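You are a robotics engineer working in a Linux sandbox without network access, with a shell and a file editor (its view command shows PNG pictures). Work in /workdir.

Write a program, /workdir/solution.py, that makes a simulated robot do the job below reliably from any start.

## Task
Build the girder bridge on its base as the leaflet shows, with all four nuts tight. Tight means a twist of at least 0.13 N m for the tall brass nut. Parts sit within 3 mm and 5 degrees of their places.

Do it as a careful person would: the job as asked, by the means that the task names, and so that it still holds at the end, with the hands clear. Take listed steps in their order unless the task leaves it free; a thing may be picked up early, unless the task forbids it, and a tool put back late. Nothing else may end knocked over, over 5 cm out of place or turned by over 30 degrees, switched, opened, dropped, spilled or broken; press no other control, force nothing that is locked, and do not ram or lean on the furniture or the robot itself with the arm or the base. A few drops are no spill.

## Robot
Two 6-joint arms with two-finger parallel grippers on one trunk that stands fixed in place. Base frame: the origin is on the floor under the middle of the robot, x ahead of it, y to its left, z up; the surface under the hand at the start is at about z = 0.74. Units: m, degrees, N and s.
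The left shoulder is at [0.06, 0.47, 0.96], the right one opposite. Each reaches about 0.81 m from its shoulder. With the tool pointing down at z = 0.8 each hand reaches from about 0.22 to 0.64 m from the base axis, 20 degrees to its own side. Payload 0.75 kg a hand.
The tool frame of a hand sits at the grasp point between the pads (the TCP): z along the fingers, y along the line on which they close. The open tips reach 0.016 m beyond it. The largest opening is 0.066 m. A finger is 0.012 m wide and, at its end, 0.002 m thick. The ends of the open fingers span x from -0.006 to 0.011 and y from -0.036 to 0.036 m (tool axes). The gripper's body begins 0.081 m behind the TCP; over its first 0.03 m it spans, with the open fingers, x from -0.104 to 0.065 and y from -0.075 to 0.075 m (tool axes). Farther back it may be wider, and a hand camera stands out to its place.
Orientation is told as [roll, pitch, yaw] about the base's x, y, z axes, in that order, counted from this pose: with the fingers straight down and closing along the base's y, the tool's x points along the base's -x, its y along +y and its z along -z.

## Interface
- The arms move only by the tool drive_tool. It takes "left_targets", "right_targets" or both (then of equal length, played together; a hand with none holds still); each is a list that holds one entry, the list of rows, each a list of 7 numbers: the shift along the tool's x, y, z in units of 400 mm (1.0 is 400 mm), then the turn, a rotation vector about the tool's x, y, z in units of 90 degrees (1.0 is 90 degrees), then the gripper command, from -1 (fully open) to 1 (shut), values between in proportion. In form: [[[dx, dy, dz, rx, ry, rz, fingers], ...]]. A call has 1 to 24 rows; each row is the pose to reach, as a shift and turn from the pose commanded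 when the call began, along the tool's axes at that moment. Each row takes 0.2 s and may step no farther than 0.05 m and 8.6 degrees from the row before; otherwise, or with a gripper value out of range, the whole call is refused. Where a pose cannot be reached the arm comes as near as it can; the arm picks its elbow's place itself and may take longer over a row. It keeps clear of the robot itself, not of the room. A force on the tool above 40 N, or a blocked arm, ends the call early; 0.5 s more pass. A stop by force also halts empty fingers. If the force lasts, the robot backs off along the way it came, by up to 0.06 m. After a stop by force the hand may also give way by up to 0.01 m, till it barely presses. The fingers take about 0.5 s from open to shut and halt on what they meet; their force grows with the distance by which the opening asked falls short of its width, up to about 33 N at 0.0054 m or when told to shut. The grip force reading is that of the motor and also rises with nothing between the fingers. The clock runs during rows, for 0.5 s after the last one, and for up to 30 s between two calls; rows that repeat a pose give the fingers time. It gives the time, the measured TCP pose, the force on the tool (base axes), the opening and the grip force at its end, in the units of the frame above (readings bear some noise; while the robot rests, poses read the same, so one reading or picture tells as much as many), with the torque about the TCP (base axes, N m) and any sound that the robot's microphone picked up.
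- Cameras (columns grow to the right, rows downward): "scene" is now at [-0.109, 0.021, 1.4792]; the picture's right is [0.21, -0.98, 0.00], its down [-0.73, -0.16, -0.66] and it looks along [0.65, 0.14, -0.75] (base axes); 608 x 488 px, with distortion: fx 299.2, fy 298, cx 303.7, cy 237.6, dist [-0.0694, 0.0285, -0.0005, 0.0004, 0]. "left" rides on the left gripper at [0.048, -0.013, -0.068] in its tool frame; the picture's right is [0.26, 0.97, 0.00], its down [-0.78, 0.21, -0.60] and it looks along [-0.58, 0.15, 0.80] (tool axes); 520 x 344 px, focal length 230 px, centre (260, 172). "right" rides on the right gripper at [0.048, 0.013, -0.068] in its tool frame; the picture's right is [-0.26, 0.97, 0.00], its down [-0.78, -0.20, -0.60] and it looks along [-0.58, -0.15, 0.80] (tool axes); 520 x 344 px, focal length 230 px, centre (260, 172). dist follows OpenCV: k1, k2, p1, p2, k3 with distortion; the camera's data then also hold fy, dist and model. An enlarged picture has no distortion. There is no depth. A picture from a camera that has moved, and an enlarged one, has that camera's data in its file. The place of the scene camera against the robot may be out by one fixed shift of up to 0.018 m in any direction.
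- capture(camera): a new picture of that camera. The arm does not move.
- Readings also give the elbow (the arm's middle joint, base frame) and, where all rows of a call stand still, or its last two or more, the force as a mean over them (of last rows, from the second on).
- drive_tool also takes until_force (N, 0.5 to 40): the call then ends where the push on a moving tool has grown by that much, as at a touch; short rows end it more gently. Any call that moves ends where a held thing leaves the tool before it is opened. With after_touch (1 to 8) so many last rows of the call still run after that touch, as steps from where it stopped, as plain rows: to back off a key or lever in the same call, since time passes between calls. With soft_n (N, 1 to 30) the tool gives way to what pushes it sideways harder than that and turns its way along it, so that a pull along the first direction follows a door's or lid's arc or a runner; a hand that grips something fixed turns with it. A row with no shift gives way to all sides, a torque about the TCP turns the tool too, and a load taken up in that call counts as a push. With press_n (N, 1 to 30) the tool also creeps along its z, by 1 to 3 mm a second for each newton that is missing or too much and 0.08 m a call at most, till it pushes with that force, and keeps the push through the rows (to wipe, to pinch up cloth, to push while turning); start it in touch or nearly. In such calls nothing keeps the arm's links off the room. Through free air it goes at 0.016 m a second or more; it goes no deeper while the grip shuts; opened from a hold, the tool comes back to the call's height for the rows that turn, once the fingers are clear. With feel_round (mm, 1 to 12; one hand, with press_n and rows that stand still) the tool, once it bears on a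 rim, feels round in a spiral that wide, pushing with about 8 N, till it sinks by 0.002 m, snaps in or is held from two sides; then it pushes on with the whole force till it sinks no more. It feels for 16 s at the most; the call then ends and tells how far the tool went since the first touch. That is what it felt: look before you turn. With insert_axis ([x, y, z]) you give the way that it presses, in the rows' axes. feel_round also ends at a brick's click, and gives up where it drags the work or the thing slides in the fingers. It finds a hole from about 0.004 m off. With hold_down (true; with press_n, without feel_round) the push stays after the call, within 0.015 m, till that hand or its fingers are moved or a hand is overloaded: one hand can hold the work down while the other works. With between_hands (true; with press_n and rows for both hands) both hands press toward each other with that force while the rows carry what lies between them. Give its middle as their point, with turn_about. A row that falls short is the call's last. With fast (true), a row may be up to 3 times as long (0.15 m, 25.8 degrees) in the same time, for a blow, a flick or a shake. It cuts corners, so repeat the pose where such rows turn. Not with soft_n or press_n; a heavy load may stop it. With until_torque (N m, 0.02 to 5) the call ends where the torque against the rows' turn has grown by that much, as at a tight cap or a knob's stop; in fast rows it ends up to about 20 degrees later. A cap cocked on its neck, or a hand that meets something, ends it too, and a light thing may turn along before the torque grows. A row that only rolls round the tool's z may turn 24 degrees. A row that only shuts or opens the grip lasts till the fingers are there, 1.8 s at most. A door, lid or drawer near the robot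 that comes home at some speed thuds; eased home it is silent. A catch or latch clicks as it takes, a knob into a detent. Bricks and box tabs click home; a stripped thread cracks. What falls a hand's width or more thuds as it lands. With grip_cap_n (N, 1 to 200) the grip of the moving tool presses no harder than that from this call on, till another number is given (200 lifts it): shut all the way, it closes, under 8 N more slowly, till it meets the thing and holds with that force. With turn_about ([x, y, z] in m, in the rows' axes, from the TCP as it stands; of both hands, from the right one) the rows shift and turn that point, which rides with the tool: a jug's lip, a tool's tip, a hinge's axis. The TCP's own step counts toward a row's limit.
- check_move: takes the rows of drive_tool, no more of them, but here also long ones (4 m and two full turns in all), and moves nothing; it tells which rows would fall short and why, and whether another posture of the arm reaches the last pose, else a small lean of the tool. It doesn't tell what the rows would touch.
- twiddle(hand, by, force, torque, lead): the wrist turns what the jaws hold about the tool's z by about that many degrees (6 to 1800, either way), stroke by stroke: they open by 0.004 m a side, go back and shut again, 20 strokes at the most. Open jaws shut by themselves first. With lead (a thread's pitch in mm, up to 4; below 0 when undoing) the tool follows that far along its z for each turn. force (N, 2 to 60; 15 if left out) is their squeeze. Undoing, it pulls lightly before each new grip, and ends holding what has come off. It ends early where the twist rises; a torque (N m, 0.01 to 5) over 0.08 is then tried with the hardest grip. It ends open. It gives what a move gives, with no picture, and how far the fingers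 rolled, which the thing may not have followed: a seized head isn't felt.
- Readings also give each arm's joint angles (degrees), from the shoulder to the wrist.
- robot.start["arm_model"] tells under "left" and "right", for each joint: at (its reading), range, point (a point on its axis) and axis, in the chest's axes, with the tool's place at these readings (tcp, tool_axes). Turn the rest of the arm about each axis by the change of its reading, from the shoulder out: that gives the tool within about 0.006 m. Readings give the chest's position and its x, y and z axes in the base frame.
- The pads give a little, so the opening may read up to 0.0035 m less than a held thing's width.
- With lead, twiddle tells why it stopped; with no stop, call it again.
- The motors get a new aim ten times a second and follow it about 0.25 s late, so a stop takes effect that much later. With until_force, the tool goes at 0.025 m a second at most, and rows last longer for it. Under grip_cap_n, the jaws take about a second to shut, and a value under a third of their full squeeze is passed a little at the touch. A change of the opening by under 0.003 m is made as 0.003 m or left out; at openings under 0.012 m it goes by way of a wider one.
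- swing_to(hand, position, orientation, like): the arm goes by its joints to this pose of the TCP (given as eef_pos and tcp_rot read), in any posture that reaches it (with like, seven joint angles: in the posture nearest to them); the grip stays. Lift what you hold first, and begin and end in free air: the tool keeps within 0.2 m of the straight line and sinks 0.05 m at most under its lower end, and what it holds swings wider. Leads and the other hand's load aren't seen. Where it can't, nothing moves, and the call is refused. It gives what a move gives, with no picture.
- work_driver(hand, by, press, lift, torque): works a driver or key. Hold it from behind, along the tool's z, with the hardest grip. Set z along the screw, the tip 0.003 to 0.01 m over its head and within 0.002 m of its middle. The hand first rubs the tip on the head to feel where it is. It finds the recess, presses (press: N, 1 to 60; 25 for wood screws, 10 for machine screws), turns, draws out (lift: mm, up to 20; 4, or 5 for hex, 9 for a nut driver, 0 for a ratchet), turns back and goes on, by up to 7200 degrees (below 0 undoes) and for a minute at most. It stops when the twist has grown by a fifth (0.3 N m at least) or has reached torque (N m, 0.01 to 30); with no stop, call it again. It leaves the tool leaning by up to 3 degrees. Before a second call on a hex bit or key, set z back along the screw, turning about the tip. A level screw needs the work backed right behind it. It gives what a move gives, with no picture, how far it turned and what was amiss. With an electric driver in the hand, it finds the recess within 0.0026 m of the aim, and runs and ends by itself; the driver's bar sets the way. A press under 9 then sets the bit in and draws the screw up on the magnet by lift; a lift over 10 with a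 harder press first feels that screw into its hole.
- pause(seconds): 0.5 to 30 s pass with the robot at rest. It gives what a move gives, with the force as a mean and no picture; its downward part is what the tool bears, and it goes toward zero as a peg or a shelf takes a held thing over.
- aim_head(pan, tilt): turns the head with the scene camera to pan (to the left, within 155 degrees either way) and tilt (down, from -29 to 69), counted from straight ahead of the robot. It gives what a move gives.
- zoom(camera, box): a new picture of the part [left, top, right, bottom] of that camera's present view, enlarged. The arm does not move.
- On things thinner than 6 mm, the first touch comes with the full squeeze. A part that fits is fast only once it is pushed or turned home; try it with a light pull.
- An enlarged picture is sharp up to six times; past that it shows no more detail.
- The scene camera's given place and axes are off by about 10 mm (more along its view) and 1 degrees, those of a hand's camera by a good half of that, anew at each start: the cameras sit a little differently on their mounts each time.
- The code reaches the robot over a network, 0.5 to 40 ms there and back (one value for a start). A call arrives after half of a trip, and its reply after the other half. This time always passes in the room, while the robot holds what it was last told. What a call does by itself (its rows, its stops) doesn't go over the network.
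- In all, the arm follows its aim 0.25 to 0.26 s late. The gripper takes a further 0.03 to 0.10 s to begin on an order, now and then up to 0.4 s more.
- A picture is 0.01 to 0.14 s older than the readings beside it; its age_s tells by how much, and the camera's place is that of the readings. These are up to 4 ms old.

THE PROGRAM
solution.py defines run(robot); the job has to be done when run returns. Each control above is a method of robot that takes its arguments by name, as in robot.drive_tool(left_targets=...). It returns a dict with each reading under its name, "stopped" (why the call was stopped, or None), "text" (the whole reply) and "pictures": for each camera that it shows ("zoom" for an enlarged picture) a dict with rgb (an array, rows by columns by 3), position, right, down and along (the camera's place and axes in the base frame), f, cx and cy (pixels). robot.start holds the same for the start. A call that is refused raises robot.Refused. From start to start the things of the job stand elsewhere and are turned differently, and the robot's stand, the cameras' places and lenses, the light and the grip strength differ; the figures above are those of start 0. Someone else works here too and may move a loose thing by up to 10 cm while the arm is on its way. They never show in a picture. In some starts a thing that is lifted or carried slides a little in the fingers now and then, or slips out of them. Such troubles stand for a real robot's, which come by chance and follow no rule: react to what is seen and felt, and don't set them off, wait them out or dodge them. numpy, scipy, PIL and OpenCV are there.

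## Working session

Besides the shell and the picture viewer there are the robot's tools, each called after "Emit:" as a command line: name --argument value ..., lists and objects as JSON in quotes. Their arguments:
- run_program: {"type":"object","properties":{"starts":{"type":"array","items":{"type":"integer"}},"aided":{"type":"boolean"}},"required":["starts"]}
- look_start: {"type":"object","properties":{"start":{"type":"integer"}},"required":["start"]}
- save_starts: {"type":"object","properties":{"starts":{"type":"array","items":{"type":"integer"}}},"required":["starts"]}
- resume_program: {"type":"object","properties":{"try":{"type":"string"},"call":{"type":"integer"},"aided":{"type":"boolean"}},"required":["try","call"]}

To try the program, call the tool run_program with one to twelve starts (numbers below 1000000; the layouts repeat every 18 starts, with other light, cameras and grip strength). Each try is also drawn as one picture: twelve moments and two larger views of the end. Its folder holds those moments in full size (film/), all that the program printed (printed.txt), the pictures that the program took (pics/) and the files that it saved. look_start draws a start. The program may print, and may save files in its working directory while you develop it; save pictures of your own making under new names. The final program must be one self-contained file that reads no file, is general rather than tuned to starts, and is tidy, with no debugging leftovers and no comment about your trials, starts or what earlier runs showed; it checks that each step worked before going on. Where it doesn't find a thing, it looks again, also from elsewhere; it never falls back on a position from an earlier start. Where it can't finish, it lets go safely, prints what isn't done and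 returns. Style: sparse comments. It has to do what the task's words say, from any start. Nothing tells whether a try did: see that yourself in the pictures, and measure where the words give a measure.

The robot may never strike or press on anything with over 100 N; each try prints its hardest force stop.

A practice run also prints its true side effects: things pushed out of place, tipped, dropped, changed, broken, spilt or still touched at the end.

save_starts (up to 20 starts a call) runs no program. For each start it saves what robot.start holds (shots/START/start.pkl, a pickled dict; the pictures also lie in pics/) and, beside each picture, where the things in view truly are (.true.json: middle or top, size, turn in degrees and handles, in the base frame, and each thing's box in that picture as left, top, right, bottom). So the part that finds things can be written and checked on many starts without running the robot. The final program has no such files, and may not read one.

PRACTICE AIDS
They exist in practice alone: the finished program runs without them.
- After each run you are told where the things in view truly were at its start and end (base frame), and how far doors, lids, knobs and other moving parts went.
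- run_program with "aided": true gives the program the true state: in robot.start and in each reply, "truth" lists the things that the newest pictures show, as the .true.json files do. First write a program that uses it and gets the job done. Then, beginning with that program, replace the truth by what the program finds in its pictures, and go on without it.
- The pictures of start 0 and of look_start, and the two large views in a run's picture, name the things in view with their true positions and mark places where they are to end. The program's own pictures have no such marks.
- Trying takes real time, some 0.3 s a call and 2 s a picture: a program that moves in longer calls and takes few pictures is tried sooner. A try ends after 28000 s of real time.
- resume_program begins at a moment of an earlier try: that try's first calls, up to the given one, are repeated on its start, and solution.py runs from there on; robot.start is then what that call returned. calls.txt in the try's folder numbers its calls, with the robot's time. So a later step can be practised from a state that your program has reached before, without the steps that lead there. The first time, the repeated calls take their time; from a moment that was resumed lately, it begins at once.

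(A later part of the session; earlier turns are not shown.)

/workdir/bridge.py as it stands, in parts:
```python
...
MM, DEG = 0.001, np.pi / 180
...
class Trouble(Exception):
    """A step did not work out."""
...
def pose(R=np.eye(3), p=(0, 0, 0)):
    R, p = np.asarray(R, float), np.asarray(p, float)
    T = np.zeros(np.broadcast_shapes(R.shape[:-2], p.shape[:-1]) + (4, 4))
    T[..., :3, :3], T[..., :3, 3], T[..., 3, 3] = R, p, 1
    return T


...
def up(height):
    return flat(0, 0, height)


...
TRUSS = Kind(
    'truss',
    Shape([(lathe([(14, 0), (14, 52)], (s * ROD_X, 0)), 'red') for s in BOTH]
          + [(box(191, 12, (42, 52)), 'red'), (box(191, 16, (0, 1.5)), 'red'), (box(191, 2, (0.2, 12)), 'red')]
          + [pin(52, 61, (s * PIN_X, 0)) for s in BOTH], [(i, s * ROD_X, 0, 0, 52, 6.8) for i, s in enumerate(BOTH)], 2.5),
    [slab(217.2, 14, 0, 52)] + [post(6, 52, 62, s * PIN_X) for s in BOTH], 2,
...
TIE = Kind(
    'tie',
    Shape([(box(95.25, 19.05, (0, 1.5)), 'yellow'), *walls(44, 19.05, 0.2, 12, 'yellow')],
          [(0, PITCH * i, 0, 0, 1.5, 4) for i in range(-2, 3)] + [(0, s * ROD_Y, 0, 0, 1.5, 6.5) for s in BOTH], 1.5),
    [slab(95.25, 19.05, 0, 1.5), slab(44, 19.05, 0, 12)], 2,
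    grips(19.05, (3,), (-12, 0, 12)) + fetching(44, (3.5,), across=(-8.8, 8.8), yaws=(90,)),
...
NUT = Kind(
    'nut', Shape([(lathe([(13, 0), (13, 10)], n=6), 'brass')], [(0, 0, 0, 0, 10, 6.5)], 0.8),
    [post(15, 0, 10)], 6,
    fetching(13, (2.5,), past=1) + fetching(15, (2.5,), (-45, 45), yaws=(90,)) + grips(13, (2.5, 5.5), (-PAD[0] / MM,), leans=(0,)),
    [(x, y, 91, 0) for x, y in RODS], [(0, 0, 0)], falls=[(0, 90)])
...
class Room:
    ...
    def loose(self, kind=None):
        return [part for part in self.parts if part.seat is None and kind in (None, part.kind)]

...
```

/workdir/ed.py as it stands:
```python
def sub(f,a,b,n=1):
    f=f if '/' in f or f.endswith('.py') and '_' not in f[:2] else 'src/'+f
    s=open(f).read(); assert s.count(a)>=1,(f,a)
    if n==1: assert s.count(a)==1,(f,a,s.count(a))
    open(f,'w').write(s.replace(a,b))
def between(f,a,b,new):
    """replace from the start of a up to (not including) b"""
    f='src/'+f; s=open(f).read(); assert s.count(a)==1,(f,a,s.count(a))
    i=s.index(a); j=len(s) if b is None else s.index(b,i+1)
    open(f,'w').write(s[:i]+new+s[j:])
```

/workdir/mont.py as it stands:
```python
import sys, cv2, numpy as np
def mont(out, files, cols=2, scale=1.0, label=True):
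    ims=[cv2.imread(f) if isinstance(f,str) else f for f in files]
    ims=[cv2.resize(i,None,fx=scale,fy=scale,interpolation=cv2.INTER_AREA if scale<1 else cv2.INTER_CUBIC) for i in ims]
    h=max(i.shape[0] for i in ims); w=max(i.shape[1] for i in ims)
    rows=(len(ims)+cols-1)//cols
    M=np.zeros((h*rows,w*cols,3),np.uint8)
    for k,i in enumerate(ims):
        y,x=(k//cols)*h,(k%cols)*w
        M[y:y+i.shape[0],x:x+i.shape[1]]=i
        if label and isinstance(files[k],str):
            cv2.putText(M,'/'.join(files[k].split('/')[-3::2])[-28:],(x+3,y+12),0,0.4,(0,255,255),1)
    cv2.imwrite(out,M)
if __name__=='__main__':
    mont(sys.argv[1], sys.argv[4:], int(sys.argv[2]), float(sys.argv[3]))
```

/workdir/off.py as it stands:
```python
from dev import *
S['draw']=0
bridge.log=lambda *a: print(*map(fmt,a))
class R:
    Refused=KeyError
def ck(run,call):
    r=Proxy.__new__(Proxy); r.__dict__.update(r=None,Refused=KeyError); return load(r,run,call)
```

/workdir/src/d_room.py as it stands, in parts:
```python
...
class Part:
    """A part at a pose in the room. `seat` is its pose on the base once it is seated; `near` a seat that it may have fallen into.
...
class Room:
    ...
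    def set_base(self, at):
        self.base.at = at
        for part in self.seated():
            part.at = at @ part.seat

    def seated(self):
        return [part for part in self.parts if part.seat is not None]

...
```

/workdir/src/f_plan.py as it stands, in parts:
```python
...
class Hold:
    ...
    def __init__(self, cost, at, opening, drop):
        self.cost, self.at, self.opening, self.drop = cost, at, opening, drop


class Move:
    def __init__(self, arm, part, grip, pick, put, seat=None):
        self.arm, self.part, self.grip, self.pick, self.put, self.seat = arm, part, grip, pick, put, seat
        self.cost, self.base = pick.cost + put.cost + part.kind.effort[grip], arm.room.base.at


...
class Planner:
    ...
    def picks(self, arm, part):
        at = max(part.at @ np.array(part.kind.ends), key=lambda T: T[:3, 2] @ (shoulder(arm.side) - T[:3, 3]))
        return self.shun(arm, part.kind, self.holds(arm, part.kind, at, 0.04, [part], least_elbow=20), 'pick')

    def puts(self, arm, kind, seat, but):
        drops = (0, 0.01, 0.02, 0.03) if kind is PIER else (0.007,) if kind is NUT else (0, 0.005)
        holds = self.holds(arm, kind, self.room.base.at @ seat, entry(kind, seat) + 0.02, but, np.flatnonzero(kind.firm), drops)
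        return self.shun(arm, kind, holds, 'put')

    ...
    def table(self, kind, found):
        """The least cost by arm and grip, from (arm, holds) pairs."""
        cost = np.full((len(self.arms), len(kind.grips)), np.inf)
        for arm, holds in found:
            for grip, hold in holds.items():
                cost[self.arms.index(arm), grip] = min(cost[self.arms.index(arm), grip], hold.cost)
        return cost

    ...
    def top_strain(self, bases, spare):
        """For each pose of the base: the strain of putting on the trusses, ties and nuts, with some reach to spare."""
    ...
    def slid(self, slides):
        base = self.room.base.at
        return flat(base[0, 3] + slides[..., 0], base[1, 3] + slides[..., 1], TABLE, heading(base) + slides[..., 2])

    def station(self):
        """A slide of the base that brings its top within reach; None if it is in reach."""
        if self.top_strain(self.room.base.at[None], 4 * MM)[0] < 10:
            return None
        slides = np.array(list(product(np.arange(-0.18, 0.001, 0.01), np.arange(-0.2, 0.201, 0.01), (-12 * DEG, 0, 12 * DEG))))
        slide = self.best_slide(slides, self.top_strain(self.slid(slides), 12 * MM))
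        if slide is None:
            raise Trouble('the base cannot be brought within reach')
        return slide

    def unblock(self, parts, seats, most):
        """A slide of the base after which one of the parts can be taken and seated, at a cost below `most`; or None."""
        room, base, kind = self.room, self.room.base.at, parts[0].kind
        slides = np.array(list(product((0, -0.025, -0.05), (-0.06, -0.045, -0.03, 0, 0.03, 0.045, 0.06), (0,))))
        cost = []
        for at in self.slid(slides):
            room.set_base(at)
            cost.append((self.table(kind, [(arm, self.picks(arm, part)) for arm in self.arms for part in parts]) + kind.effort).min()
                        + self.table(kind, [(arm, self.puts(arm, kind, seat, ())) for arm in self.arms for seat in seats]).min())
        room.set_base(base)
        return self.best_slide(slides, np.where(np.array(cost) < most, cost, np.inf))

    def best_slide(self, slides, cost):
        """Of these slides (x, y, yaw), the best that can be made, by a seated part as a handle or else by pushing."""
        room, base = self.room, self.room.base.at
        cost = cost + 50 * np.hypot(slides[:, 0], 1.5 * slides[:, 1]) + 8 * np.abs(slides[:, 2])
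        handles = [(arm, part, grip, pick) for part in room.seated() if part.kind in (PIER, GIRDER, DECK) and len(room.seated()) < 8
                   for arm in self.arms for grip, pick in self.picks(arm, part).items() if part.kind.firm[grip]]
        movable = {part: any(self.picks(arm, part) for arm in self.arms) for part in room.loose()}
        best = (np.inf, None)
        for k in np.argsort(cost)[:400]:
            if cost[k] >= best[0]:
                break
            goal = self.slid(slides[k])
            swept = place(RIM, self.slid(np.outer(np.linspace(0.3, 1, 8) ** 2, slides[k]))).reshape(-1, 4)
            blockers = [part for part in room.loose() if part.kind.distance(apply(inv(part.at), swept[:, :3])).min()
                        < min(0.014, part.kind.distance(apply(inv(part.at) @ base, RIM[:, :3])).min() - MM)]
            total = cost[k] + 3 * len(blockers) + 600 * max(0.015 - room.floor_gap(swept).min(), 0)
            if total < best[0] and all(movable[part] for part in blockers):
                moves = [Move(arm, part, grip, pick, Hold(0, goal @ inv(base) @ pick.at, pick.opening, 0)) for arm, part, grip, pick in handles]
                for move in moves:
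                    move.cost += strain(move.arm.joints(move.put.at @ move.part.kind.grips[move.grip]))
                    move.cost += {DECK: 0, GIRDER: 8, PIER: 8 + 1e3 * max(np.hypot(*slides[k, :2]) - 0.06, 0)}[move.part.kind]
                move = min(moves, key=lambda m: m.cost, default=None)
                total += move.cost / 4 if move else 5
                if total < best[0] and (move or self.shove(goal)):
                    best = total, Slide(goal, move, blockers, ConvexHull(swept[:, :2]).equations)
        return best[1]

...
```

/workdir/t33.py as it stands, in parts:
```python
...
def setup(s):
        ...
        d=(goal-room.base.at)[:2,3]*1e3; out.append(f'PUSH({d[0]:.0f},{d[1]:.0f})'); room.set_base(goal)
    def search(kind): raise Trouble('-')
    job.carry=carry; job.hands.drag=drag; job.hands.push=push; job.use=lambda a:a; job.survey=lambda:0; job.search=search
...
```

```bash
cd /workdir && cat src/c_parts.py src/d_room.py
```

```text
# ---------------------------------------------------------------- the kit and the gripper (mm; origin at the bottom middle, x along the length)

ROD_X, ROD_Y, PIN_X, PITCH, TOP = 101.6, 38.1, 33.87, 12.7, 15.6
BOTH = (-1, 1)
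RODS = [(a * ROD_X, b * ROD_Y) for a in BOTH for b in BOTH]
PAD = np.array([2.5, 0, 16]) * MM
# sections of a finger: z, its span in x, and its span in y beyond half the opening
FINGER = np.array([(16, -3.5, 8.5, 0, 2), (-52, -26, 31, 7.3, 26), (-81, -18, 23, 6.5, 28)])


def hand_shape(opening):
    half = opening / 2 / MM
    fingers = [np.vstack([box((x0, x1), (s * (half + y0), s * (half + y1)), (z,)) for z, x0, x1, y0, y1 in FINGER]) for s in BOTH]
    body = [box(54, 156, (-104, -81)), box((-115, 30), 70, (-160, -100)), lathe([(90, -240), (90, -150)], n=8)]
    return Shape([(V, 'grey') for V in fingers + body], step=200)


FOREARM_SHAPE = Shape([(box((-30, 330), 80, (-35, 35)), 'grey')], step=400)


def finger_skin():
    points = []
    for z in (16, 13, 9, 4, -2, -9, -17, -26, -35, -44, -52, -62, -72):
        x0, x1, y0, y1 = (np.interp(-z, -FINGER[:, 0], column) for column in FINGER.T[1:])
        points += [(x, y, z, 0.02 * (16 - z)) for x in np.linspace(x0, x1, int((x1 - x0) / 7) + 2) for y in (y0, y1)]
        points += [(x, y, z, 0.02 * (16 - z)) for x in (x0, x1) for y in np.linspace(y0, y1, int((y1 - y0) / 8) + 2)[1:-1]]
    return np.array(points) * MM


SKIN = finger_skin()
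# balls (x, y, z, radius) that fill the rail, the camera, the motor, the depth camera and the wrist
BODY = np.array([(x, y, -92, 12) for x in (-15, 0, 15) for y in range(-66, 67, 12)] + [(54, y, -76, 14) for y in (-13, 0, 13)]
                + [(x, y, -122, 24) for x in (-30, 0) for y in (-15, 15)] + [(x, 0, z, 28) for x in (-65, -90) for z in (-122, -138)]
                + [(0, 0, z, 40) for z in (-160, -185, -210)]) * MM
HAND_BALLS = np.vstack([SKIN, SKIN * [1, -1, 1, 1], BODY])
SLIDES = np.outer(np.repeat([1, -1, 0], [len(SKIN), len(SKIN), len(BODY)]), [0, 1, 0, 0])


def gripper(opening):
    """The gripper as balls (x, y, z, radius) in the tool frame, for each opening."""
    return HAND_BALLS + np.asarray(opening)[..., None, None] / 2 * SLIDES


def slab(length, width, low, high, x=0.0, y=0.0):
    return x, y, (low + high) / 2, length / 2, width / 2, (high - low) / 2, 0


def post(diameter, low, high, x=0.0, y=0.0):
    return x, y, (low + high) / 2, 0, 0, (high - low) / 2, diameter / 2


def pin(foot, top, at=(0, 0), cone=3.5):
    return lathe([(6, foot), (6, top - cone), (3, top)], at, 12), 'grey'


def walls(length, width, low, high, colour):
    return [(box(length, (s * width / 2, s * (width / 2 - 1.5)), (low, high)), colour) for s in BOTH]


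def grips(width, heights, along=(0,), across=(0,), yaws=(0,), past=0, leans=np.arange(-45, 46, 7.5), fetch=False):
    """Rows of: opening, the fingertips' place, the yaw of the closing line from the part's y, the lean about it, only to fetch.

    Leaning fingers reach `past` the middle of a round thing, lest they squeeze it out.
    """
    return [(width, *((x, y, z + 6 * abs(np.sin(lean * DEG))) - past * np.sin(lean * DEG) * spin(2, yaw * DEG)[:, 0]), yaw, lean, fetch)
            for z, x, y, yaw, lean in product(heights, along, across, yaws, leans)]


def fetching(width, heights, leans=(-55, -45, -30, -15, 0, 15, 30, 45, 55), **where):
    """Grips that bring a part near, or set it upright, but are not fit to seat it."""
    return grips(width, heights, leans=leans, fetch=True, **where)


class Kind:
    """A sort of part: its looks, the room it takes, its symmetry, its grips, its seats (x, y, z, yaw) on the base's top, and how it can fall."""

    def __init__(self, name, shape, blocks, symmetry=2, holds=(), seats=(), holes=(), tips=101, falls=()):
        self.name, self.shape, self.colour = name, shape, shape.solids[0][1]
        self.blocks = np.float32(blocks) * np.float32(MM)
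        self.turns = flat(0, 0, 0, np.arange(symmetry) * 2 * np.pi / symmetry)
        self.round = symmetry > 6
        self.seats = [flat(x * MM, y * MM, (TOP + z) * MM, yaw * DEG) for x, y, z, yaw in seats]
        self.holes, self.tips = np.array(holes) * MM, (TOP + tips) * MM
        self.ends = [np.eye(4)] + [pose(spin(0, np.pi), 2 * shape.middle * (0, 0, 1))] * (symmetry > 2)
        self.rests = [np.eye(4)]
        for R in (spin(axis, angle * DEG) for axis, angle in falls):
            self.rests.append(pose(R, -np.r_[(R @ shape.middle)[:2], (shape.at @ R[2]).min()]))
        width, x, y, z, yaw, self.leans, fetch = np.array(holds, float).reshape(-1, 7).T
        R = spin(2, yaw * DEG) @ spin(1, self.leans * DEG) @ DOWN
        self.grips = pose(R, np.c_[x, y, z] * MM - R @ PAD)
        self.widths, self.firm, self.styles = width * MM, fetch == 0, self.leans + 100 * yaw + 1e5 * fetch
        self.effort = np.square(self.leans / 28) + np.square(x / 18) + 4 * fetch + 0.03 * (z - z.min(initial=99)) * (fetch == 0)
        body = place(BODY, self.grips)
        self.effort[(self.distance(body[..., :3]) - body[..., 3]).min(1) < 4 * MM] = np.inf

    def distance(self, P):
        d = np.maximum(np.abs(P[..., None, :] - self.blocks[:, :3]) - self.blocks[:, 3:6], 0)
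        return np.hypot(np.maximum(np.hypot(d[..., 0], d[..., 1]) - self.blocks[:, 6], 0), d[..., 2]).min(-1)


BASE = Kind(
    'base',
    Shape([(box(270, 116, (TOP - 12, TOP)), 'wood'), (box(124, 112, (TOP, TOP + 0.2)), 'teal')]
          + [pin(TOP, TOP + 102, at, 4.5) for at in RODS], step=2.5),
    [slab(270, 116, 0, TOP)] + [post(6, TOP, TOP + 102, *at) for at in RODS])
PIER = Kind(
    'pier', Shape([(lathe([(21, 0), (22, 0.5), (22, 35.5), (21, 36)], n=36), 'cream')], [(0, 0, 0, 0, 36, 6.7)], 1.5),
    [post(22, 0, 36)], 36, grips(22, (19, 25), past=2) + fetching(22, (25,), (-62, -55, 55, 62), past=2),
    [(x, y, 0, 0) for x, y in RODS], [(0, 0, 0)], falls=[(1, 90)])
GIRDER = Kind(
    'girder',
    Shape([(box(101.6, 31.75, (10.5, 12)), 'green'), *walls(101.6, 31.75, 0, 11.8, 'green'), pin(12, 21)],
          [(0, PITCH * (i + 0.5), s * PITCH / 2, 10.5, 12, 4) for i in range(-4, 4) for s in BOTH]
          + [(0, s * ROD_Y, 0, 10.5, 12, 6.5) for s in BOTH]),
    [slab(101.6, 31.75, 0, 12), post(6, 12, 22)], 2,
    grips(31.75, (3,), range(-36, 37, 12)) + fetching(6, (13.6,), yaws=range(0, 180, 30), past=1),
    [(s * ROD_X, 0, 25.5, 90) for s in BOTH], [(s * ROD_Y, 0, 10.5) for s in BOTH], falls=[(0, 90), (0, 151), (1, 170)])
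DECK = Kind(
    'deck',
    Shape([(box(241.3, 50.8, (0, 1.5)), 'blue'), *walls(241.3, 50.8, 0.2, 12, 'blue')],
          [(0, PITCH * i, PITCH * j, 0, 1.5, 4) for i in range(-9, 10) for j in (-1.5, -0.5, 0.5, 1.5) if abs(i) != 8 or abs(j) > 1]
          + [(0, s * ROD_X, 0, 0, 1.5, 6.5) for s in BOTH], 3),
    [slab(241.3, 50.8, 0, 12)], 2, grips(50.8, (2.5,), range(-30, 31, 15)), [(0, 0, 37.5, 0)], [(s * ROD_X, 0, 0) for s in BOTH], 46.5,
    falls=[(0, 180)])
TRUSS = Kind(
    'truss',
    Shape([(lathe([(14, 0), (14, 52)], (s * ROD_X, 0)), 'red') for s in BOTH]
          + [(box(191, 12, (42, 52)), 'red'), (box(191, 16, (0, 1.5)), 'red'), (box(191, 2, (0.2, 12)), 'red')]
          + [pin(52, 61, (s * PIN_X, 0)) for s in BOTH], [(i, s * ROD_X, 0, 0, 52, 6.8) for i, s in enumerate(BOTH)], 2.5),
    [slab(217.2, 14, 0, 52)] + [post(6, 52, 62, s * PIN_X) for s in BOTH], 2,
    grips(12, (43,), range(-30, 31, 15)) + fetching(6, (53,), (-55, -45, 45, 55), along=(-PIN_X, PIN_X), yaws=(90,)),
    [(0, s * ROD_Y, 37.5, 0) for s in BOTH], [(s * ROD_X, 0, 0) for s in BOTH], falls=[(0, 90)])
TIE = Kind(
    'tie',
    Shape([(box(95.25, 19.05, (0, 1.5)), 'yellow'), *walls(44, 19.05, 0.2, 12, 'yellow')],
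          [(0, PITCH * i, 0, 0, 1.5, 4) for i in range(-2, 3)] + [(0, s * ROD_Y, 0, 0, 1.5, 6.5) for s in BOTH], 1.5),
    [slab(95.25, 19.05, 0, 1.5), slab(44, 19.05, 0, 12)], 2,
    grips(19.05, (3,), (-12, 0, 12)) + fetching(44, (3.5,), across=(-8.8, 8.8), yaws=(90,)),
    [(x, 0, 89.5, 90) for x in (-ROD_X, -PIN_X, PIN_X, ROD_X)], [(s * ROD_Y, 0, 0) for s in BOTH], falls=[(0, 90), (0, 180)])
NUT = Kind(
    'nut', Shape([(lathe([(13, 0), (13, 10)], n=6), 'brass')], [(0, 0, 0, 0, 10, 6.5)], 0.8),
    [post(15, 0, 10)], 6,
    fetching(13, (2.5,), past=1) + fetching(15, (2.5,), (-45, 45), yaws=(90,)) + grips(13, (2.5, 5.5), (-PAD[0] / MM,), leans=(0,)),
    [(x, y, 91, 0) for x, y in RODS], [(0, 0, 0)], falls=[(0, 90)])
TURNING, THREAD = len(NUT.grips) - 1, 1.25 * MM
NUT.effort[TURNING] = np.inf  # this grip clears the tie, but is too shallow to carry by
KIT = (PIER, GIRDER, DECK, TRUSS, TIE, NUT)


# ---------------------------------------------------------------- what stands on the table

AREA = np.array([[0.16, -0.76], [0.92, 0.68]])
CELL, LAYERS = 4 * MM, np.arange(0, 0.3, 8 * MM)
ON_TABLE = sigma((10, 10, 0.7), (0.2, 0.2, 8))


class Part:
    """A part at a pose in the room. `seat` is its pose on the base once it is seated; `near` a seat that it may have fallen into.

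    A `hidden` part is one that the head's camera does not find; a `perched` one does not rest on a level surface.
    """

    def __init__(self, kind, at, near=None):
        self.kind, self.at, self.seat, self.near = kind, at, None, near
        self.tight = self.hidden = self.perched = False

    def middle(self):
        return apply(self.at, self.kind.shape.middle)


class Room:
    def __init__(self):
        self.base, self.parts, self.phantoms = None, [], []
        self.clutter = self.floor = self.safe = None

    def set_base(self, at):
        self.base.at = at
        for part in self.seated():
            part.at = at @ part.seat

    def seated(self):
        return [part for part in self.parts if part.seat is not None]

    def loose(self, kind=None):
        return [part for part in self.parts if part.seat is None and kind in (None, part.kind)]

    def forget(self, part):
        if part in self.loose():
            self.parts.remove(part)
            self.phantoms.append(part)

    def things(self, but=()):
        return [thing for thing in [self.base] + self.parts if thing not in but]

    def cells(self, balls):
        index = np.rint((balls[..., :3] - np.r_[AREA[0], TABLE]) / [CELL, CELL, LAYERS[1]]).astype(int)
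        return tuple(np.moveaxis(index.clip(0, np.array(self.clutter.shape) - 1), -1, 0))

    def clutter_gap(self, balls):
        return self.clutter[self.cells(balls)] - balls[..., 3]

    def floor_gap(self, balls):
        return self.floor[self.cells(balls)[:2]]

    def gap(self, balls, but=(), limit=0.03, clutter=True):
        """For each set of balls (x, y, z, radius): the least distance, up to `limit`, to the things and the clutter."""
        P, radius = np.float32(balls[..., :3].reshape(-1, 3)), np.float32(balls[..., 3].ravel())
        gap = np.minimum(self.clutter_gap(balls).ravel(), limit) if clutter else np.full(len(P), limit)
        low = np.flatnonzero(P[:, 2] - radius < TABLE + 0.12 + limit)
        if len(low):
            reach = radius[low].max() + limit
            span = P[low].min(0) - reach, P[low].max(0) + reach
            for thing in self.things(but):
                corners = apply(thing.at, thing.kind.shape.corners)
                first, last = corners.min(0), corners.max(0)
                if np.all(first < span[1]) and np.all(last > span[0]):
                    near = low[np.all((P[low] > first - reach) & (P[low] < last + reach), 1)]
                    gap[near] = np.minimum(gap[near], thing.kind.distance(apply(np.float32(inv(thing.at)), P[near])) - radius[near])
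        return gap.reshape(balls.shape[:-1]).min(-1)

    def covered(self, pic, cam, but=(), more=()):
        """The pixels that known things cover."""
        bodies = [(thing.kind.shape, thing.at) for thing in self.things(but) if thing] + list(more)
        return np.uint8(paint(pic, cam, bodies, whole=True)[0] >= 0)

    def screens(self, but=()):
        return [(thing.kind.shape, [thing.at], 0.5 * MM) for thing in self.things(but) if thing]

    def support(self, xy):
        """The height of the surface under a point."""
        local = apply(inv(self.base.at), np.r_[xy[:2], TABLE])
        return TABLE + TOP * MM * np.all(np.abs(local[:2]) < BASE.shape.high[:2])

    def find_base(self, pic, cam):
        """Places the base, with what is built on it, by the scene picture; gives the camera's corrected pose."""
        built = [(BASE.shape, np.eye(4))] + [(part.kind.shape, part.seat) for part in self.seated()]
        but = [self.base] + self.seated()
        if self.base:
            centres = [self.base.at[:3, 3] + (x, y, 0) for x in (-0.08, 0, 0.08) for y in (-0.08, 0, 0.08)]
        else:
            _, _, stats, middles = cv2.connectedComponentsWithStats(np.uint8(pic.likeness(NAMES.index('teal')) > 0.5))
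            centres = [pic.ground(cam, middles[1 + k], TABLE + TOP * MM) for k in np.argsort(-stats[1:, 4])[:3]]
        yaws = heading(self.base.at) + np.arange(-60, 61, 4) * DEG if self.base else np.arange(-180, 0, 4) * DEG
        known = self.covered(pic, cam, but)
        tries = sorted((match(pic, cam, built, flat(x, y, TABLE, yaws), known, 0.045) for x, y, _ in centres), key=lambda t: -t[0])
        guesses = [at for score, at in tries[:2] if score > 0.25] + ([self.base.at] if self.base else [])
        bodies = {n: (shape, ['base', seat]) for n, (shape, seat) in enumerate(built)}
        free = {'base': sigma((20, 20, 0.01), (0.01, 0.01, 5)), 'camera': sigma(0.01, 0.01) if self.base else sigma((8, 8, 15), 1)}
        fits = [fit([(pic, ['camera'])], bodies, self.screens(but), {'base': at, 'camera': cam}, free, (12, 8, 6, 4, 3, 2, 2)) for at in guesses]
        best = max(fits, key=lambda f: f.merit, default=None)
        if best is None or best.share[None] < 0.5:
            raise Trouble('the base is not to be seen')
        self.base = self.base or Part(BASE, np.eye(4))
        self.set_base(flat(*best.poses['base'][:2, 3], TABLE, heading(best.poses['base'])))
        return best.poses['camera']

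    def find_on_pins(self, pic, cam, kind, seat):
        """Adds the part, if any, that has fallen into a seat or hangs on its pins."""
        spread = sigma((1, 1, 4), (2, 2, 0.01 if kind.round else 15 if kind is NUT else 1))
        fits = [fit([(pic, [cam])], {0: (kind.shape, ['part'])}, self.screens(), {'part': self.base.at @ seat @ up(height)}, {'part': spread}, (5, 3, 2, 1.5))
                for height in np.arange(0, kind.tips - seat[2, 3] + 4 * MM, 6 * MM)]
        best = max(fits, key=lambda f: f.merit)
        log(' on pins', kind.name, best.share[0], best.merit, offset(inv(self.base.at @ seat) @ best.poses['part']))  #DEV
        if best.share[0] > 0.7 and np.linalg.norm((inv(self.base.at @ seat) @ best.poses['part'])[:2, 3]) < 4 * MM:
            self.parts.append(Part(kind, best.poses['part'], seat))
            self.parts[-1].perched = True

    def find_parts(self, pic, cam, kind, count, blind=(), fallen=False):
        """Adds up to `count` loose parts of a kind that the picture shows and the room does not list yet."""
        tried, found = {}, []
        while len(found) < count:
            known = self.covered(pic, cam, more=blind)
            mask = np.uint8(pic.likeness(kind.colour) > 0.5) & (1 - cv2.dilate(known, np.ones((3, 3))))
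            _, _, stats, middles = cv2.connectedComponentsWithStats(cv2.morphologyEx(mask, cv2.MORPH_CLOSE, np.ones((3, 3))))
            blobs = {tuple(stat): middle for stat, middle in zip(stats[1:], middles[1:]) if stat[4] >= 20}
            for stat in blobs.keys() - tried.keys():
                offers = [self.try_blob(pic, cam, kind, rest, blobs[stat], stat[4], known, blind) for rest in kind.rests[:None if fallen else 1]]
                tried[stat] = max(offers, key=lambda offer: offer[0])
            score, part = max((tried[stat] for stat in blobs), key=lambda offer: offer[0], default=(0, None))
            if score < 1.25:
                break
            log(' found', kind.name, score, part.at[:3, 3] * 1e3, part.at[2, 2]) if fallen else 0  #DEV
            found.append(part)
            self.parts.append(part)
            tried = {stat: offer for stat, offer in tried.items() if offer[0] < 0.5}
        return found

    def try_blob(self, pic, cam, kind, rest, middle, area, known, blind):
        """How well a patch of colour passes for a part that rests in this way, and that part."""
        shape, upright = kind.shape, rest[2, 2] > 0.9
        x, y, _ = pic.ground(cam, middle, TABLE + apply(rest, shape.middle)[2])
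        if np.hypot(*(self.base.at[:2, 3] - (x, y))) > 0.62 or not np.all((AREA[0] < (x, y)) & ((x, y) < AREA[1])):
            return 0, None
        step = 2 * np.pi if kind.round and upright else min(15 * DEG, 5 * MM / shape.radius)
        guesses = flat(x, y, self.support((x, y)), np.arange(0, 2 * np.pi / (len(kind.turns) if upright else 1), step))
        if not 0.2 < area / max((paint(pic, cam, [(shape, guesses[0] @ rest)])[0] == kind.colour).sum(), 1) < 4:
            return 0, None
        score, at = match(pic, cam, [(shape, rest)], guesses, known, 0.006 + 0.4 * shape.radius)
        if score < 0.35:
            return 0, None
        screens = self.screens() + [(other, [T], 3 * MM) for other, T in blind]
        poses, _, seen, _ = fit([(pic, [cam])], {0: (shape, ['part', rest])}, screens, {'part': at}, {'part': ON_TABLE}, (5, 3, 2, 1.5))
        x, y, _ = poses['part'][:3, 3]
        part = Part(kind, flat(x, y, self.support((x, y)), heading(poses['part'])) @ rest)
        core = apply(part.at, kind.blocks[0, :3] + np.outer((-0.8, 0, 0.8), kind.blocks[0, 3:6] * (1, 0, 0)))
        if self.gap(np.c_[core, np.zeros(3)], clutter=False) < MM:
            return 0, None
        refuted = sum(other.kind is kind and np.linalg.norm(other.middle() - part.middle()) < 0.008 and abs(other.at[2, 2] - part.at[2, 2]) < 0.3
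                      for other in self.phantoms)
        return score + seen[0] - 0.08 * (not upright) - 0.25 * refuted, part

    def refine(self, pic, cam):
        """Corrects the scene camera by all that stands upright on the table."""
        things = dict(enumerate([self.base] + self.loose()))
        free = {n: sigma((20, 20, 0.01), (0.01, 0.01, 5)) for n in map(str, things)}
        poses = {str(n): thing.at for n, thing in things.items()}
        bodies = {n: (thing.kind.shape, [str(n)]) for n, thing in things.items()}
        poses = fit([(pic, ['camera'])], bodies, [], dict(poses, camera=cam), dict(free, camera=sigma((6, 6, 15), 1)), (2, 2, 2)).poses
        for n, thing in things.items():
            thing.at = poses[str(n)]
        return poses['camera']

    def map_clutter(self, pic, cam):
        """Bounds, by their silhouettes, the things on the table that are no part of the job."""
        light = np.log(cv2.GaussianBlur(pic.rgb.mean(2), (0, 0), 1.0) + 15)
        rough = np.hypot(cv2.Sobel(light, -1, 1, 0), cv2.Sobel(light, -1, 0, 1)) / 8 * pic.f / 1000
        covered = self.covered(pic, cam)
        known, around = (cv2.dilate(covered, np.ones((n, n))) > 0 for n in (15, 41))
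        light -= np.median(light[around & ~known])
        busy = np.uint8((rough > 0.04) | (cv2.blur(pic.sat, (3, 3)) > 0.2) | (light < -0.6))
        count, regions = cv2.connectedComponents(1 - cv2.dilate(busy, np.ones((3, 3))), connectivity=4)
        border = np.bincount(regions[around], minlength=count)
        plain = (border > 100) & (np.abs(np.bincount(regions[around], light[around], count)) < 0.2 * border)
        table = plain[regions] & (regions > 0)
        for thing in self.parts:
            outline = pic.project(apply(inv(cam) @ thing.at, thing.kind.shape.corners))
            known |= cv2.fillConvexPoly(np.zeros_like(busy), cv2.convexHull(np.int32(outline)), 1) > 0
        foreign = cv2.morphologyEx(np.uint8(~table & ~known), cv2.MORPH_OPEN, np.ones((7, 7)))
        X, Y = np.meshgrid(*[np.arange(a, b, CELL) for a, b in AREA.T], indexing='ij')

        def seen(mask, height, back=0):
            uv = pic.project(apply(inv(cam), np.dstack([X + back * CELL, Y, np.full_like(X, TABLE + height)])))
            return cv2.remap(np.uint8(mask), np.float32(uv), None, cv2.INTER_NEAREST, borderMode=cv2.BORDER_REPLICATE) > 0

        top = cv2.fillConvexPoly(np.zeros(X.shape, np.uint8), cv2.convexHull(cv2.findNonZero(np.uint8(seen(table, 0)))), 1) > 0
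        # only the leaflets behind the base are tall, and they lean back; past the table's end, the wall would pass for one
        tall = (X > self.base.at[0, 3] + 0.09) & (Y > self.base.at[1, 3] - 0.3)
        columns, solid = top, np.zeros(X.shape + LAYERS.shape, bool)
        for k, height in enumerate(LAYERS):
            back = int(max(height - 0.02, 0) * 0.47 / CELL)
            columns = columns & seen(foreign, height, back) & (tall | (height < 0.05))
            solid[back:, :, k] = columns[:len(X) - back]
        solid[..., 0] = solid[..., 1]
        self.clutter = np.float32(ndimage.distance_transform_edt(~solid, sampling=(CELL, CELL, LAYERS[1])))
        self.floor = np.float32(ndimage.distance_transform_edt(top & ~seen(foreign, 0), sampling=CELL))
        if self.safe is None:  # whatever lies between things that stand on the table is table
            self.safe = ConvexHull(np.vstack([apply(thing.at, thing.kind.shape.corners * (0.9, 1, 1))[:, :2] for thing in self.things()])).equations
```

```bash
cd /workdir && cat > t35.py <<'E'
from t33 import *
for s in map(int,sys.argv[1:]):
    job,out=setup(s); b=job.room.base.at[:2,3]*1e3
    print(s,b.round().astype(int),[tuple((p.at[:2,3]*1e3).round().astype(int).tolist()) for p in job.room.loose(NUT)],'rel',[tuple((p.at[:2,3]*1e3-b).round().astype(int).tolist()) for p in job.room.loose(NUT)])
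E
REAL=034 python t35.py 1 2 3 4 5 6 7 8; python t35.py 0 9 10 11 12 13 14 15 16 17; cat t26.py | head -40
```

```text
1 [ 544 -134] [(607, -314), (596, -355), (503, -360), (646, -379)] rel [(64, -180), (53, -221), (-41, -226), (103, -244)]
2 [530  -9] [(435, -141), (425, -259), (611, -232), (587, -188)] rel [(-96, -132), (-105, -250), (81, -223), (57, -179)]
3 [ 514 -296] [(580, -495), (629, -365), (596, -536), (651, -229)] rel [(65, -198), (115, -68), (82, -239), (137, 68)]
4 [513 -80] [(670, -283), (620, -110), (617, -164), (495, -341)] rel [(157, -202), (107, -29), (104, -83), (-18, -260)]
5 [546 -23] [(624, -286), (535, -191), (577, -219), (500, -277)] rel [(78, -263), (-11, -168), (31, -196), (-45, -254)]
6 [521  85] [(488, -86), (560, -113), (575, -196), (495, -152)] rel [(-33, -171), (39, -198), (54, -281), (-26, -238)]
7 [561 -76] [(600, -323), (649, -97), (591, -247), (666, -164)] rel [(39, -246), (89, -21), (30, -170), (105, -88)]
8 [532 -22] [(628, -167), (580, -252), (518, -265), (613, -109)] rel [(96, -145), (48, -229), (-14, -243), (81, -86)]
0 [528 -25] [(476, -239), (542, -232)] rel [(-52, -214), (14, -207)]
9 [522 -67] [(575, -258), (634, -75)] rel [(53, -191), (112, -8)]
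10 [564  68] [(670, 131), (643, -98)] rel [(106, 63), (79, -166)]
11 [528  25] [(592, -162), (641, -212)] rel [(64, -187), (113, -237)]
12 [546 -87] [(564, -359), (531, -266)] rel [(18, -272), (-15, -179)]
13 [518  25] [(574, -190), (488, -230)] rel [(56, -215), (-30, -255)]
14 [574  43] [(577, -208), (513, -259)] rel [(3, -251), (-61, -302)]
15 [ 529 -224] [(630, -301), (661, -177)] rel [(101, -77), (132, 47)]
16 [578  25] [(635, -172), (679, -261)] rel [(57, -197), (101, -286)]
17 [532 -69] [(445, -223), (624, -92)] rel [(-87, -154), (92, -23)]
from off import *
from mont import mont
def top(room):
    h=((room.clutter<=0).sum(2)*8).astype(np.float32)
    im=cv2.applyColorMap(np.uint8(np.clip(h/300*255,0,255)),cv2.COLORMAP_TURBO); im[h==0]=230
    im=cv2.resize(im,None,fx=2,fy=2,interpolation=0)
    for t in room.things():
        for p in apply(t.at,t.kind.shape.skin): cv2.circle(im,(int((p[1]-AREA[0,1])/CELL*2),int((p[0]-AREA[0,0])/CELL*2)),1,(0,0,0),-1)
    return im
if __name__=='__main__':
  job=ck('034_start6',380); room=job.room; pl=job.planner
  m=pl.to_seat(room.loose(GIRDER),job.open_seats(GIRDER)); print(describe(m)); arm=m.arm
  arm.held=m.part; arm.grip=inv(GIRDER.grips[m.grip]); arm.reply=dict(arm.reply,left_grip_width=0.031)
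  q0=arm.joints(up(0.025)@m.pick.at@GIRDER.grips[m.grip]); q1=arm.joints(up(0.084)@m.put.at@GIRDER.grips[m.grip])
  print(q0/DEG,q1/DEG)
  e=arm.climb(q0,16),arm.climb(q1,16); im=top(room)
  for i,j in ((3,0),(5,2),(8,5),(12,9),(15,12)):
    T=arm.tool(np.linspace(e[0][i],e[1][j],21)); b=arm.balls(T)
    print(i,T[0,:3,3]*1e3,'things',room.gap(b,[m.part],clutter=False).min()*1e3,'clutter',room.clutter_gap(b).min(1)[::4]*1e3)
    if i==5:
        for p in b[::4,2*len(SKIN):2*len(SKIN)+len(BODY)].reshape(-1,4): cv2.circle(im,(int((p[1]-AREA[0,1])/CELL*2),int((p[0]-AREA[0,0])/CELL*2)),int(p[3]/CELL*2),(255,0,255),1)
  mont('v/a.png',[im[::-1,::-1].copy(),top(ck('034_start2',217).room)[::-1,::-1].copy()],2,1.2)
```

```bash
cd /workdir && cat > e1.py <<'E'
from ed import *
between('f_plan.py',"    def station(self):","    def unblock(",'''    def take_strain(self, parts):
        """The least cost of taking one of these parts."""
        kind = parts[0].kind
        return (self.table(kind, [(arm, self.picks(arm, part)) for arm in self.arms for part in parts]) + kind.effort).min()

    def nut_strain(self, at):
        """How hard the loose nuts are to take with the finished bridge standing at a pose."""
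        room, base, parts = self.room, self.room.base.at, self.room.parts
        nuts = room.loose(NUT)
        room.parts = room.seated() + nuts + [Part(kind, at, seat=seat) for kind in (TRUSS, TIE) for seat in kind.seats]
        room.set_base(at)
        cost = sum(min(self.take_strain([nut]), 40) for nut in nuts)
        room.parts = parts
        room.set_base(base)
        return cost

    def station(self):
        """A slide of the base that brings its top within reach and frees the nuts behind it; None if there is no need."""
        base = self.room.base.at
        least = self.nut_strain(up(-1) @ base)
        in_reach = self.top_strain(base[None], 4 * MM)[0] < 10
        if in_reach and self.nut_strain(base) < least + 6:
            return None
        slides = np.array(list(product(np.arange(-0.18, 0.001, 0.01), np.arange(-0.2, 0.201, 0.01), (-12 * DEG, 0, 12 * DEG))))
        slide = self.best_slide(slides, self.top_strain(self.slid(slides), 12 * MM), lambda at: max(self.nut_strain(at) - least, 0))
        if slide is None and not in_reach:
            raise Trouble('the base cannot be brought within reach')
        return slide if slide and np.linalg.norm((slide.goal - base)[:2, 3]) > 0.015 or not in_reach else None

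''')
sub('f_plan.py',"""            cost.append((self.table(kind, [(arm, self.picks(arm, part)) for arm in self.arms for part in parts]) + kind.effort).min()
                        + self.table(kind, [(arm, self.puts(arm, kind, seat, ())) for arm in self.arms for seat in seats]).min())
""","""            puts = self.table(kind, [(arm, self.puts(arm, kind, seat, ())) for arm in self.arms for seat in seats])
            cost.append(self.take_strain(parts) + puts.min())
""")
sub('f_plan.py',"def best_slide(self, slides, cost):","def best_slide(self, slides, cost, more_cost=lambda at: 0):")
sub('f_plan.py',"""                total += move.cost / 4 if move else 5
""","""                total += move.cost / 4 if move else 5
                total += more_cost(goal) if total < best[0] else 0
""")
sub('d_room.py',"""    def __init__(self, kind, at, near=None):
        self.kind, self.at, self.seat, self.near = kind, at, None, near
""","""    def __init__(self, kind, at, near=None, seat=None):
        self.kind, self.at, self.seat, self.near = kind, at, seat, near
""")
sub('t33.py',"def search(kind): raise Trouble('-')","def search(kind): raise Trouble('-')")
E
python e1.py && ./build.sh && (REAL=034 python t33.py 3 7 2 5 & REAL=034 python t33.py 1 4 8 6; wait; python t33.py 15 17 10 & python t33.py 11 12 13 14; wait)
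```

```text
3 [ 514 -296] pir-15 pir-15 pir-45 pi~l-38 pir0 gir-15 gi~l-30 gir-8 der8 DRAGd(-20,0) trr0 trr0 tir0 tir0 tir-8 ti~l0 tir0 nur0 nur0 nur0 nu~r-30 nur0 15s
1 [ 544 -134] pil-22 pil-38 pi~l-15 pir-8 pi~l-15 pir-8 gil45 gi~l-15 gir-8 der-15 tr~r-8 DRAGd(-150,-40) trr0 trr-8 til30 ti~l-8 tir0 ti~l-8 tir0 ti~l8 tir-8 nur0 nur0 nur0(6) nu~r-15 nur0 PUSH(70,5) PUSH(70,5) 17s
4 [513 -80] pil-15 pil-30 pi~l-22 pir0 pi~l0 pir-15 gir0 gil30 der-15 DRAGd(-100,50) trr0 trr15 til0 til15 ti~l0 tir0 ti~l0 tir0 nur0(6) nu~r-30 nur0 nu~r-15 nul0 nu~r30(13) nul0 PUSH(68,17) PUSH(10,-69) 15s
7 [561 -76] pir0 pil-22 pil38 pir-45 gi~l-15 gir-8 gi~l-30 gil-38 der22 ti~l-8 tr~l-38 DRAGd(-150,30) trr0 trl-30 til0 til22 ti~l-30 tir-30 ti~l-8 tir-30 nur0 nur0 nu~r-30 nul0 nu~r-45 nul0 PUSH(68,15) PUSH(70,7) PUSH(-0,-50) 18s
8 [532 -22] pil-8 pil-22 pil-45 DRAGp(0,-45) pi~l-38 pir-15 gil-22 gi~l-22 gir-8 der-22 tr~l0 DRAGd(-130,30) trr0 trl22 til0 til-8 til38 ti~l0 tir-15 nur0 nur0(6) nu~r-30 nul0 nu~r-30 nul0 PUSH(70,-1) PUSH(50,-0) 19s
6 [521  85] pil0 pil-8 pil-22 pil-45 gil0 gil38 del-15 DRAGd(-100,100) trl0 trl15 til0 til0 til8 til0 nu~r0 nul0 nu~r-15 nul0 nu~r0 nul0 nu~r0(7) nul0 PUSH(-1,-70) PUSH(70,-1) PUSH(35,-0) PUSH(-0,-35) 9s
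2 [530  -9] pil0 pil-15 pil-45 pi~l0 pir-22 gil-8 gi~l8 gir-15 de~l0 del30 nu~r0 tr~l0 DRAGd(-120,20) trl0 trl-15 til0 til0 til-15 til45(7) nur0 nur0 nu~r-15 nul0 nu~r-15 nul0 PUSH(70,4) PUSH(50,3) PUSH(1,-20) 31s
5 [546 -23] pil-8 pir-22 pil-22 pir-45(9) gil-15 gi~l22 gir-22 der-22 DRAGd(-90,30) trl-8 trl-22 til0 til-8 til30 ti~l-15 tir0 nur0 nur0 nu~r0 nul0 nu~r0(7) nul0 PUSH(70,-0) PUSH(-0,-35) 7s
11 [528  25] pil0 pil-15 pir-30 DRAGp(0,-30) pir-38 gil-15 gi~l0 gir-15 der-30 DRAGd(-90,0) trr-8 trl-22 til0 til-8 til30 ti~l0 tir0 nu~r-15 nur0 nu~r-15 nur0 - 16s
15 [ 529 -224] pir-38 pil-45 pi~l0 pir0 pi~l8 pir0 gir-15 gir-45 der0 DRAGd(-60,-20) trr0 trr0 tir0 ti~l-22 tir0 ti~l0 tir0 ti~l0 tir0 nur0 nu~r-30 nur0 - 16s
17 [532 -69] pil-15 pil-30 pi~l0 pir-15 pi~l-38 pir-8 gil-22 gi~l0 gir-22 der-15 DRAGd(-110,50) trr0 trr-15 til0 til-8 til30 ti~l0 tir0 nur0 nu~r-30 nur0 - 11s
12 [546 -87] pil-22 pir-38 pil38 pi~l0 pir0 gil-38 gi~l0 gir-15 der-15 DRAGd(-100,80) trr-8 trr-22 til0 til-8 til30 ti~l45 tir0 nur0 nur0 - 12s
13 [518  25] pil0 pil-15 pil-38 DRAGp(-0,30) pil-45 gil0 gil45 del-15 DRAGd(-90,-40) trl-8 trr-22 til0 til0 til-22 til45 nur0 nur0(6) - 11s
10 [564  68] pil0 pil-15 pil38 pi~l0 pir-38 gil-8 gi~l-38 gir-45(6) del-30 tr~l-8 DRAGd(-140,-50) trl0 trl-15 til0 til0 til15 til-45 nu~l-45 nul0 nu~r-45 nur0 - 15s
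14 [574  43] pil-8 pil-22 pil-45 pi~l0 pir-38 gil-15 gi~l0 gir-30 del-38 DRAGd(-140,-50) trr-8 trl-22 til0 til-8 til30 ti~l8 tir0 nur0 nur0 - 6s
```

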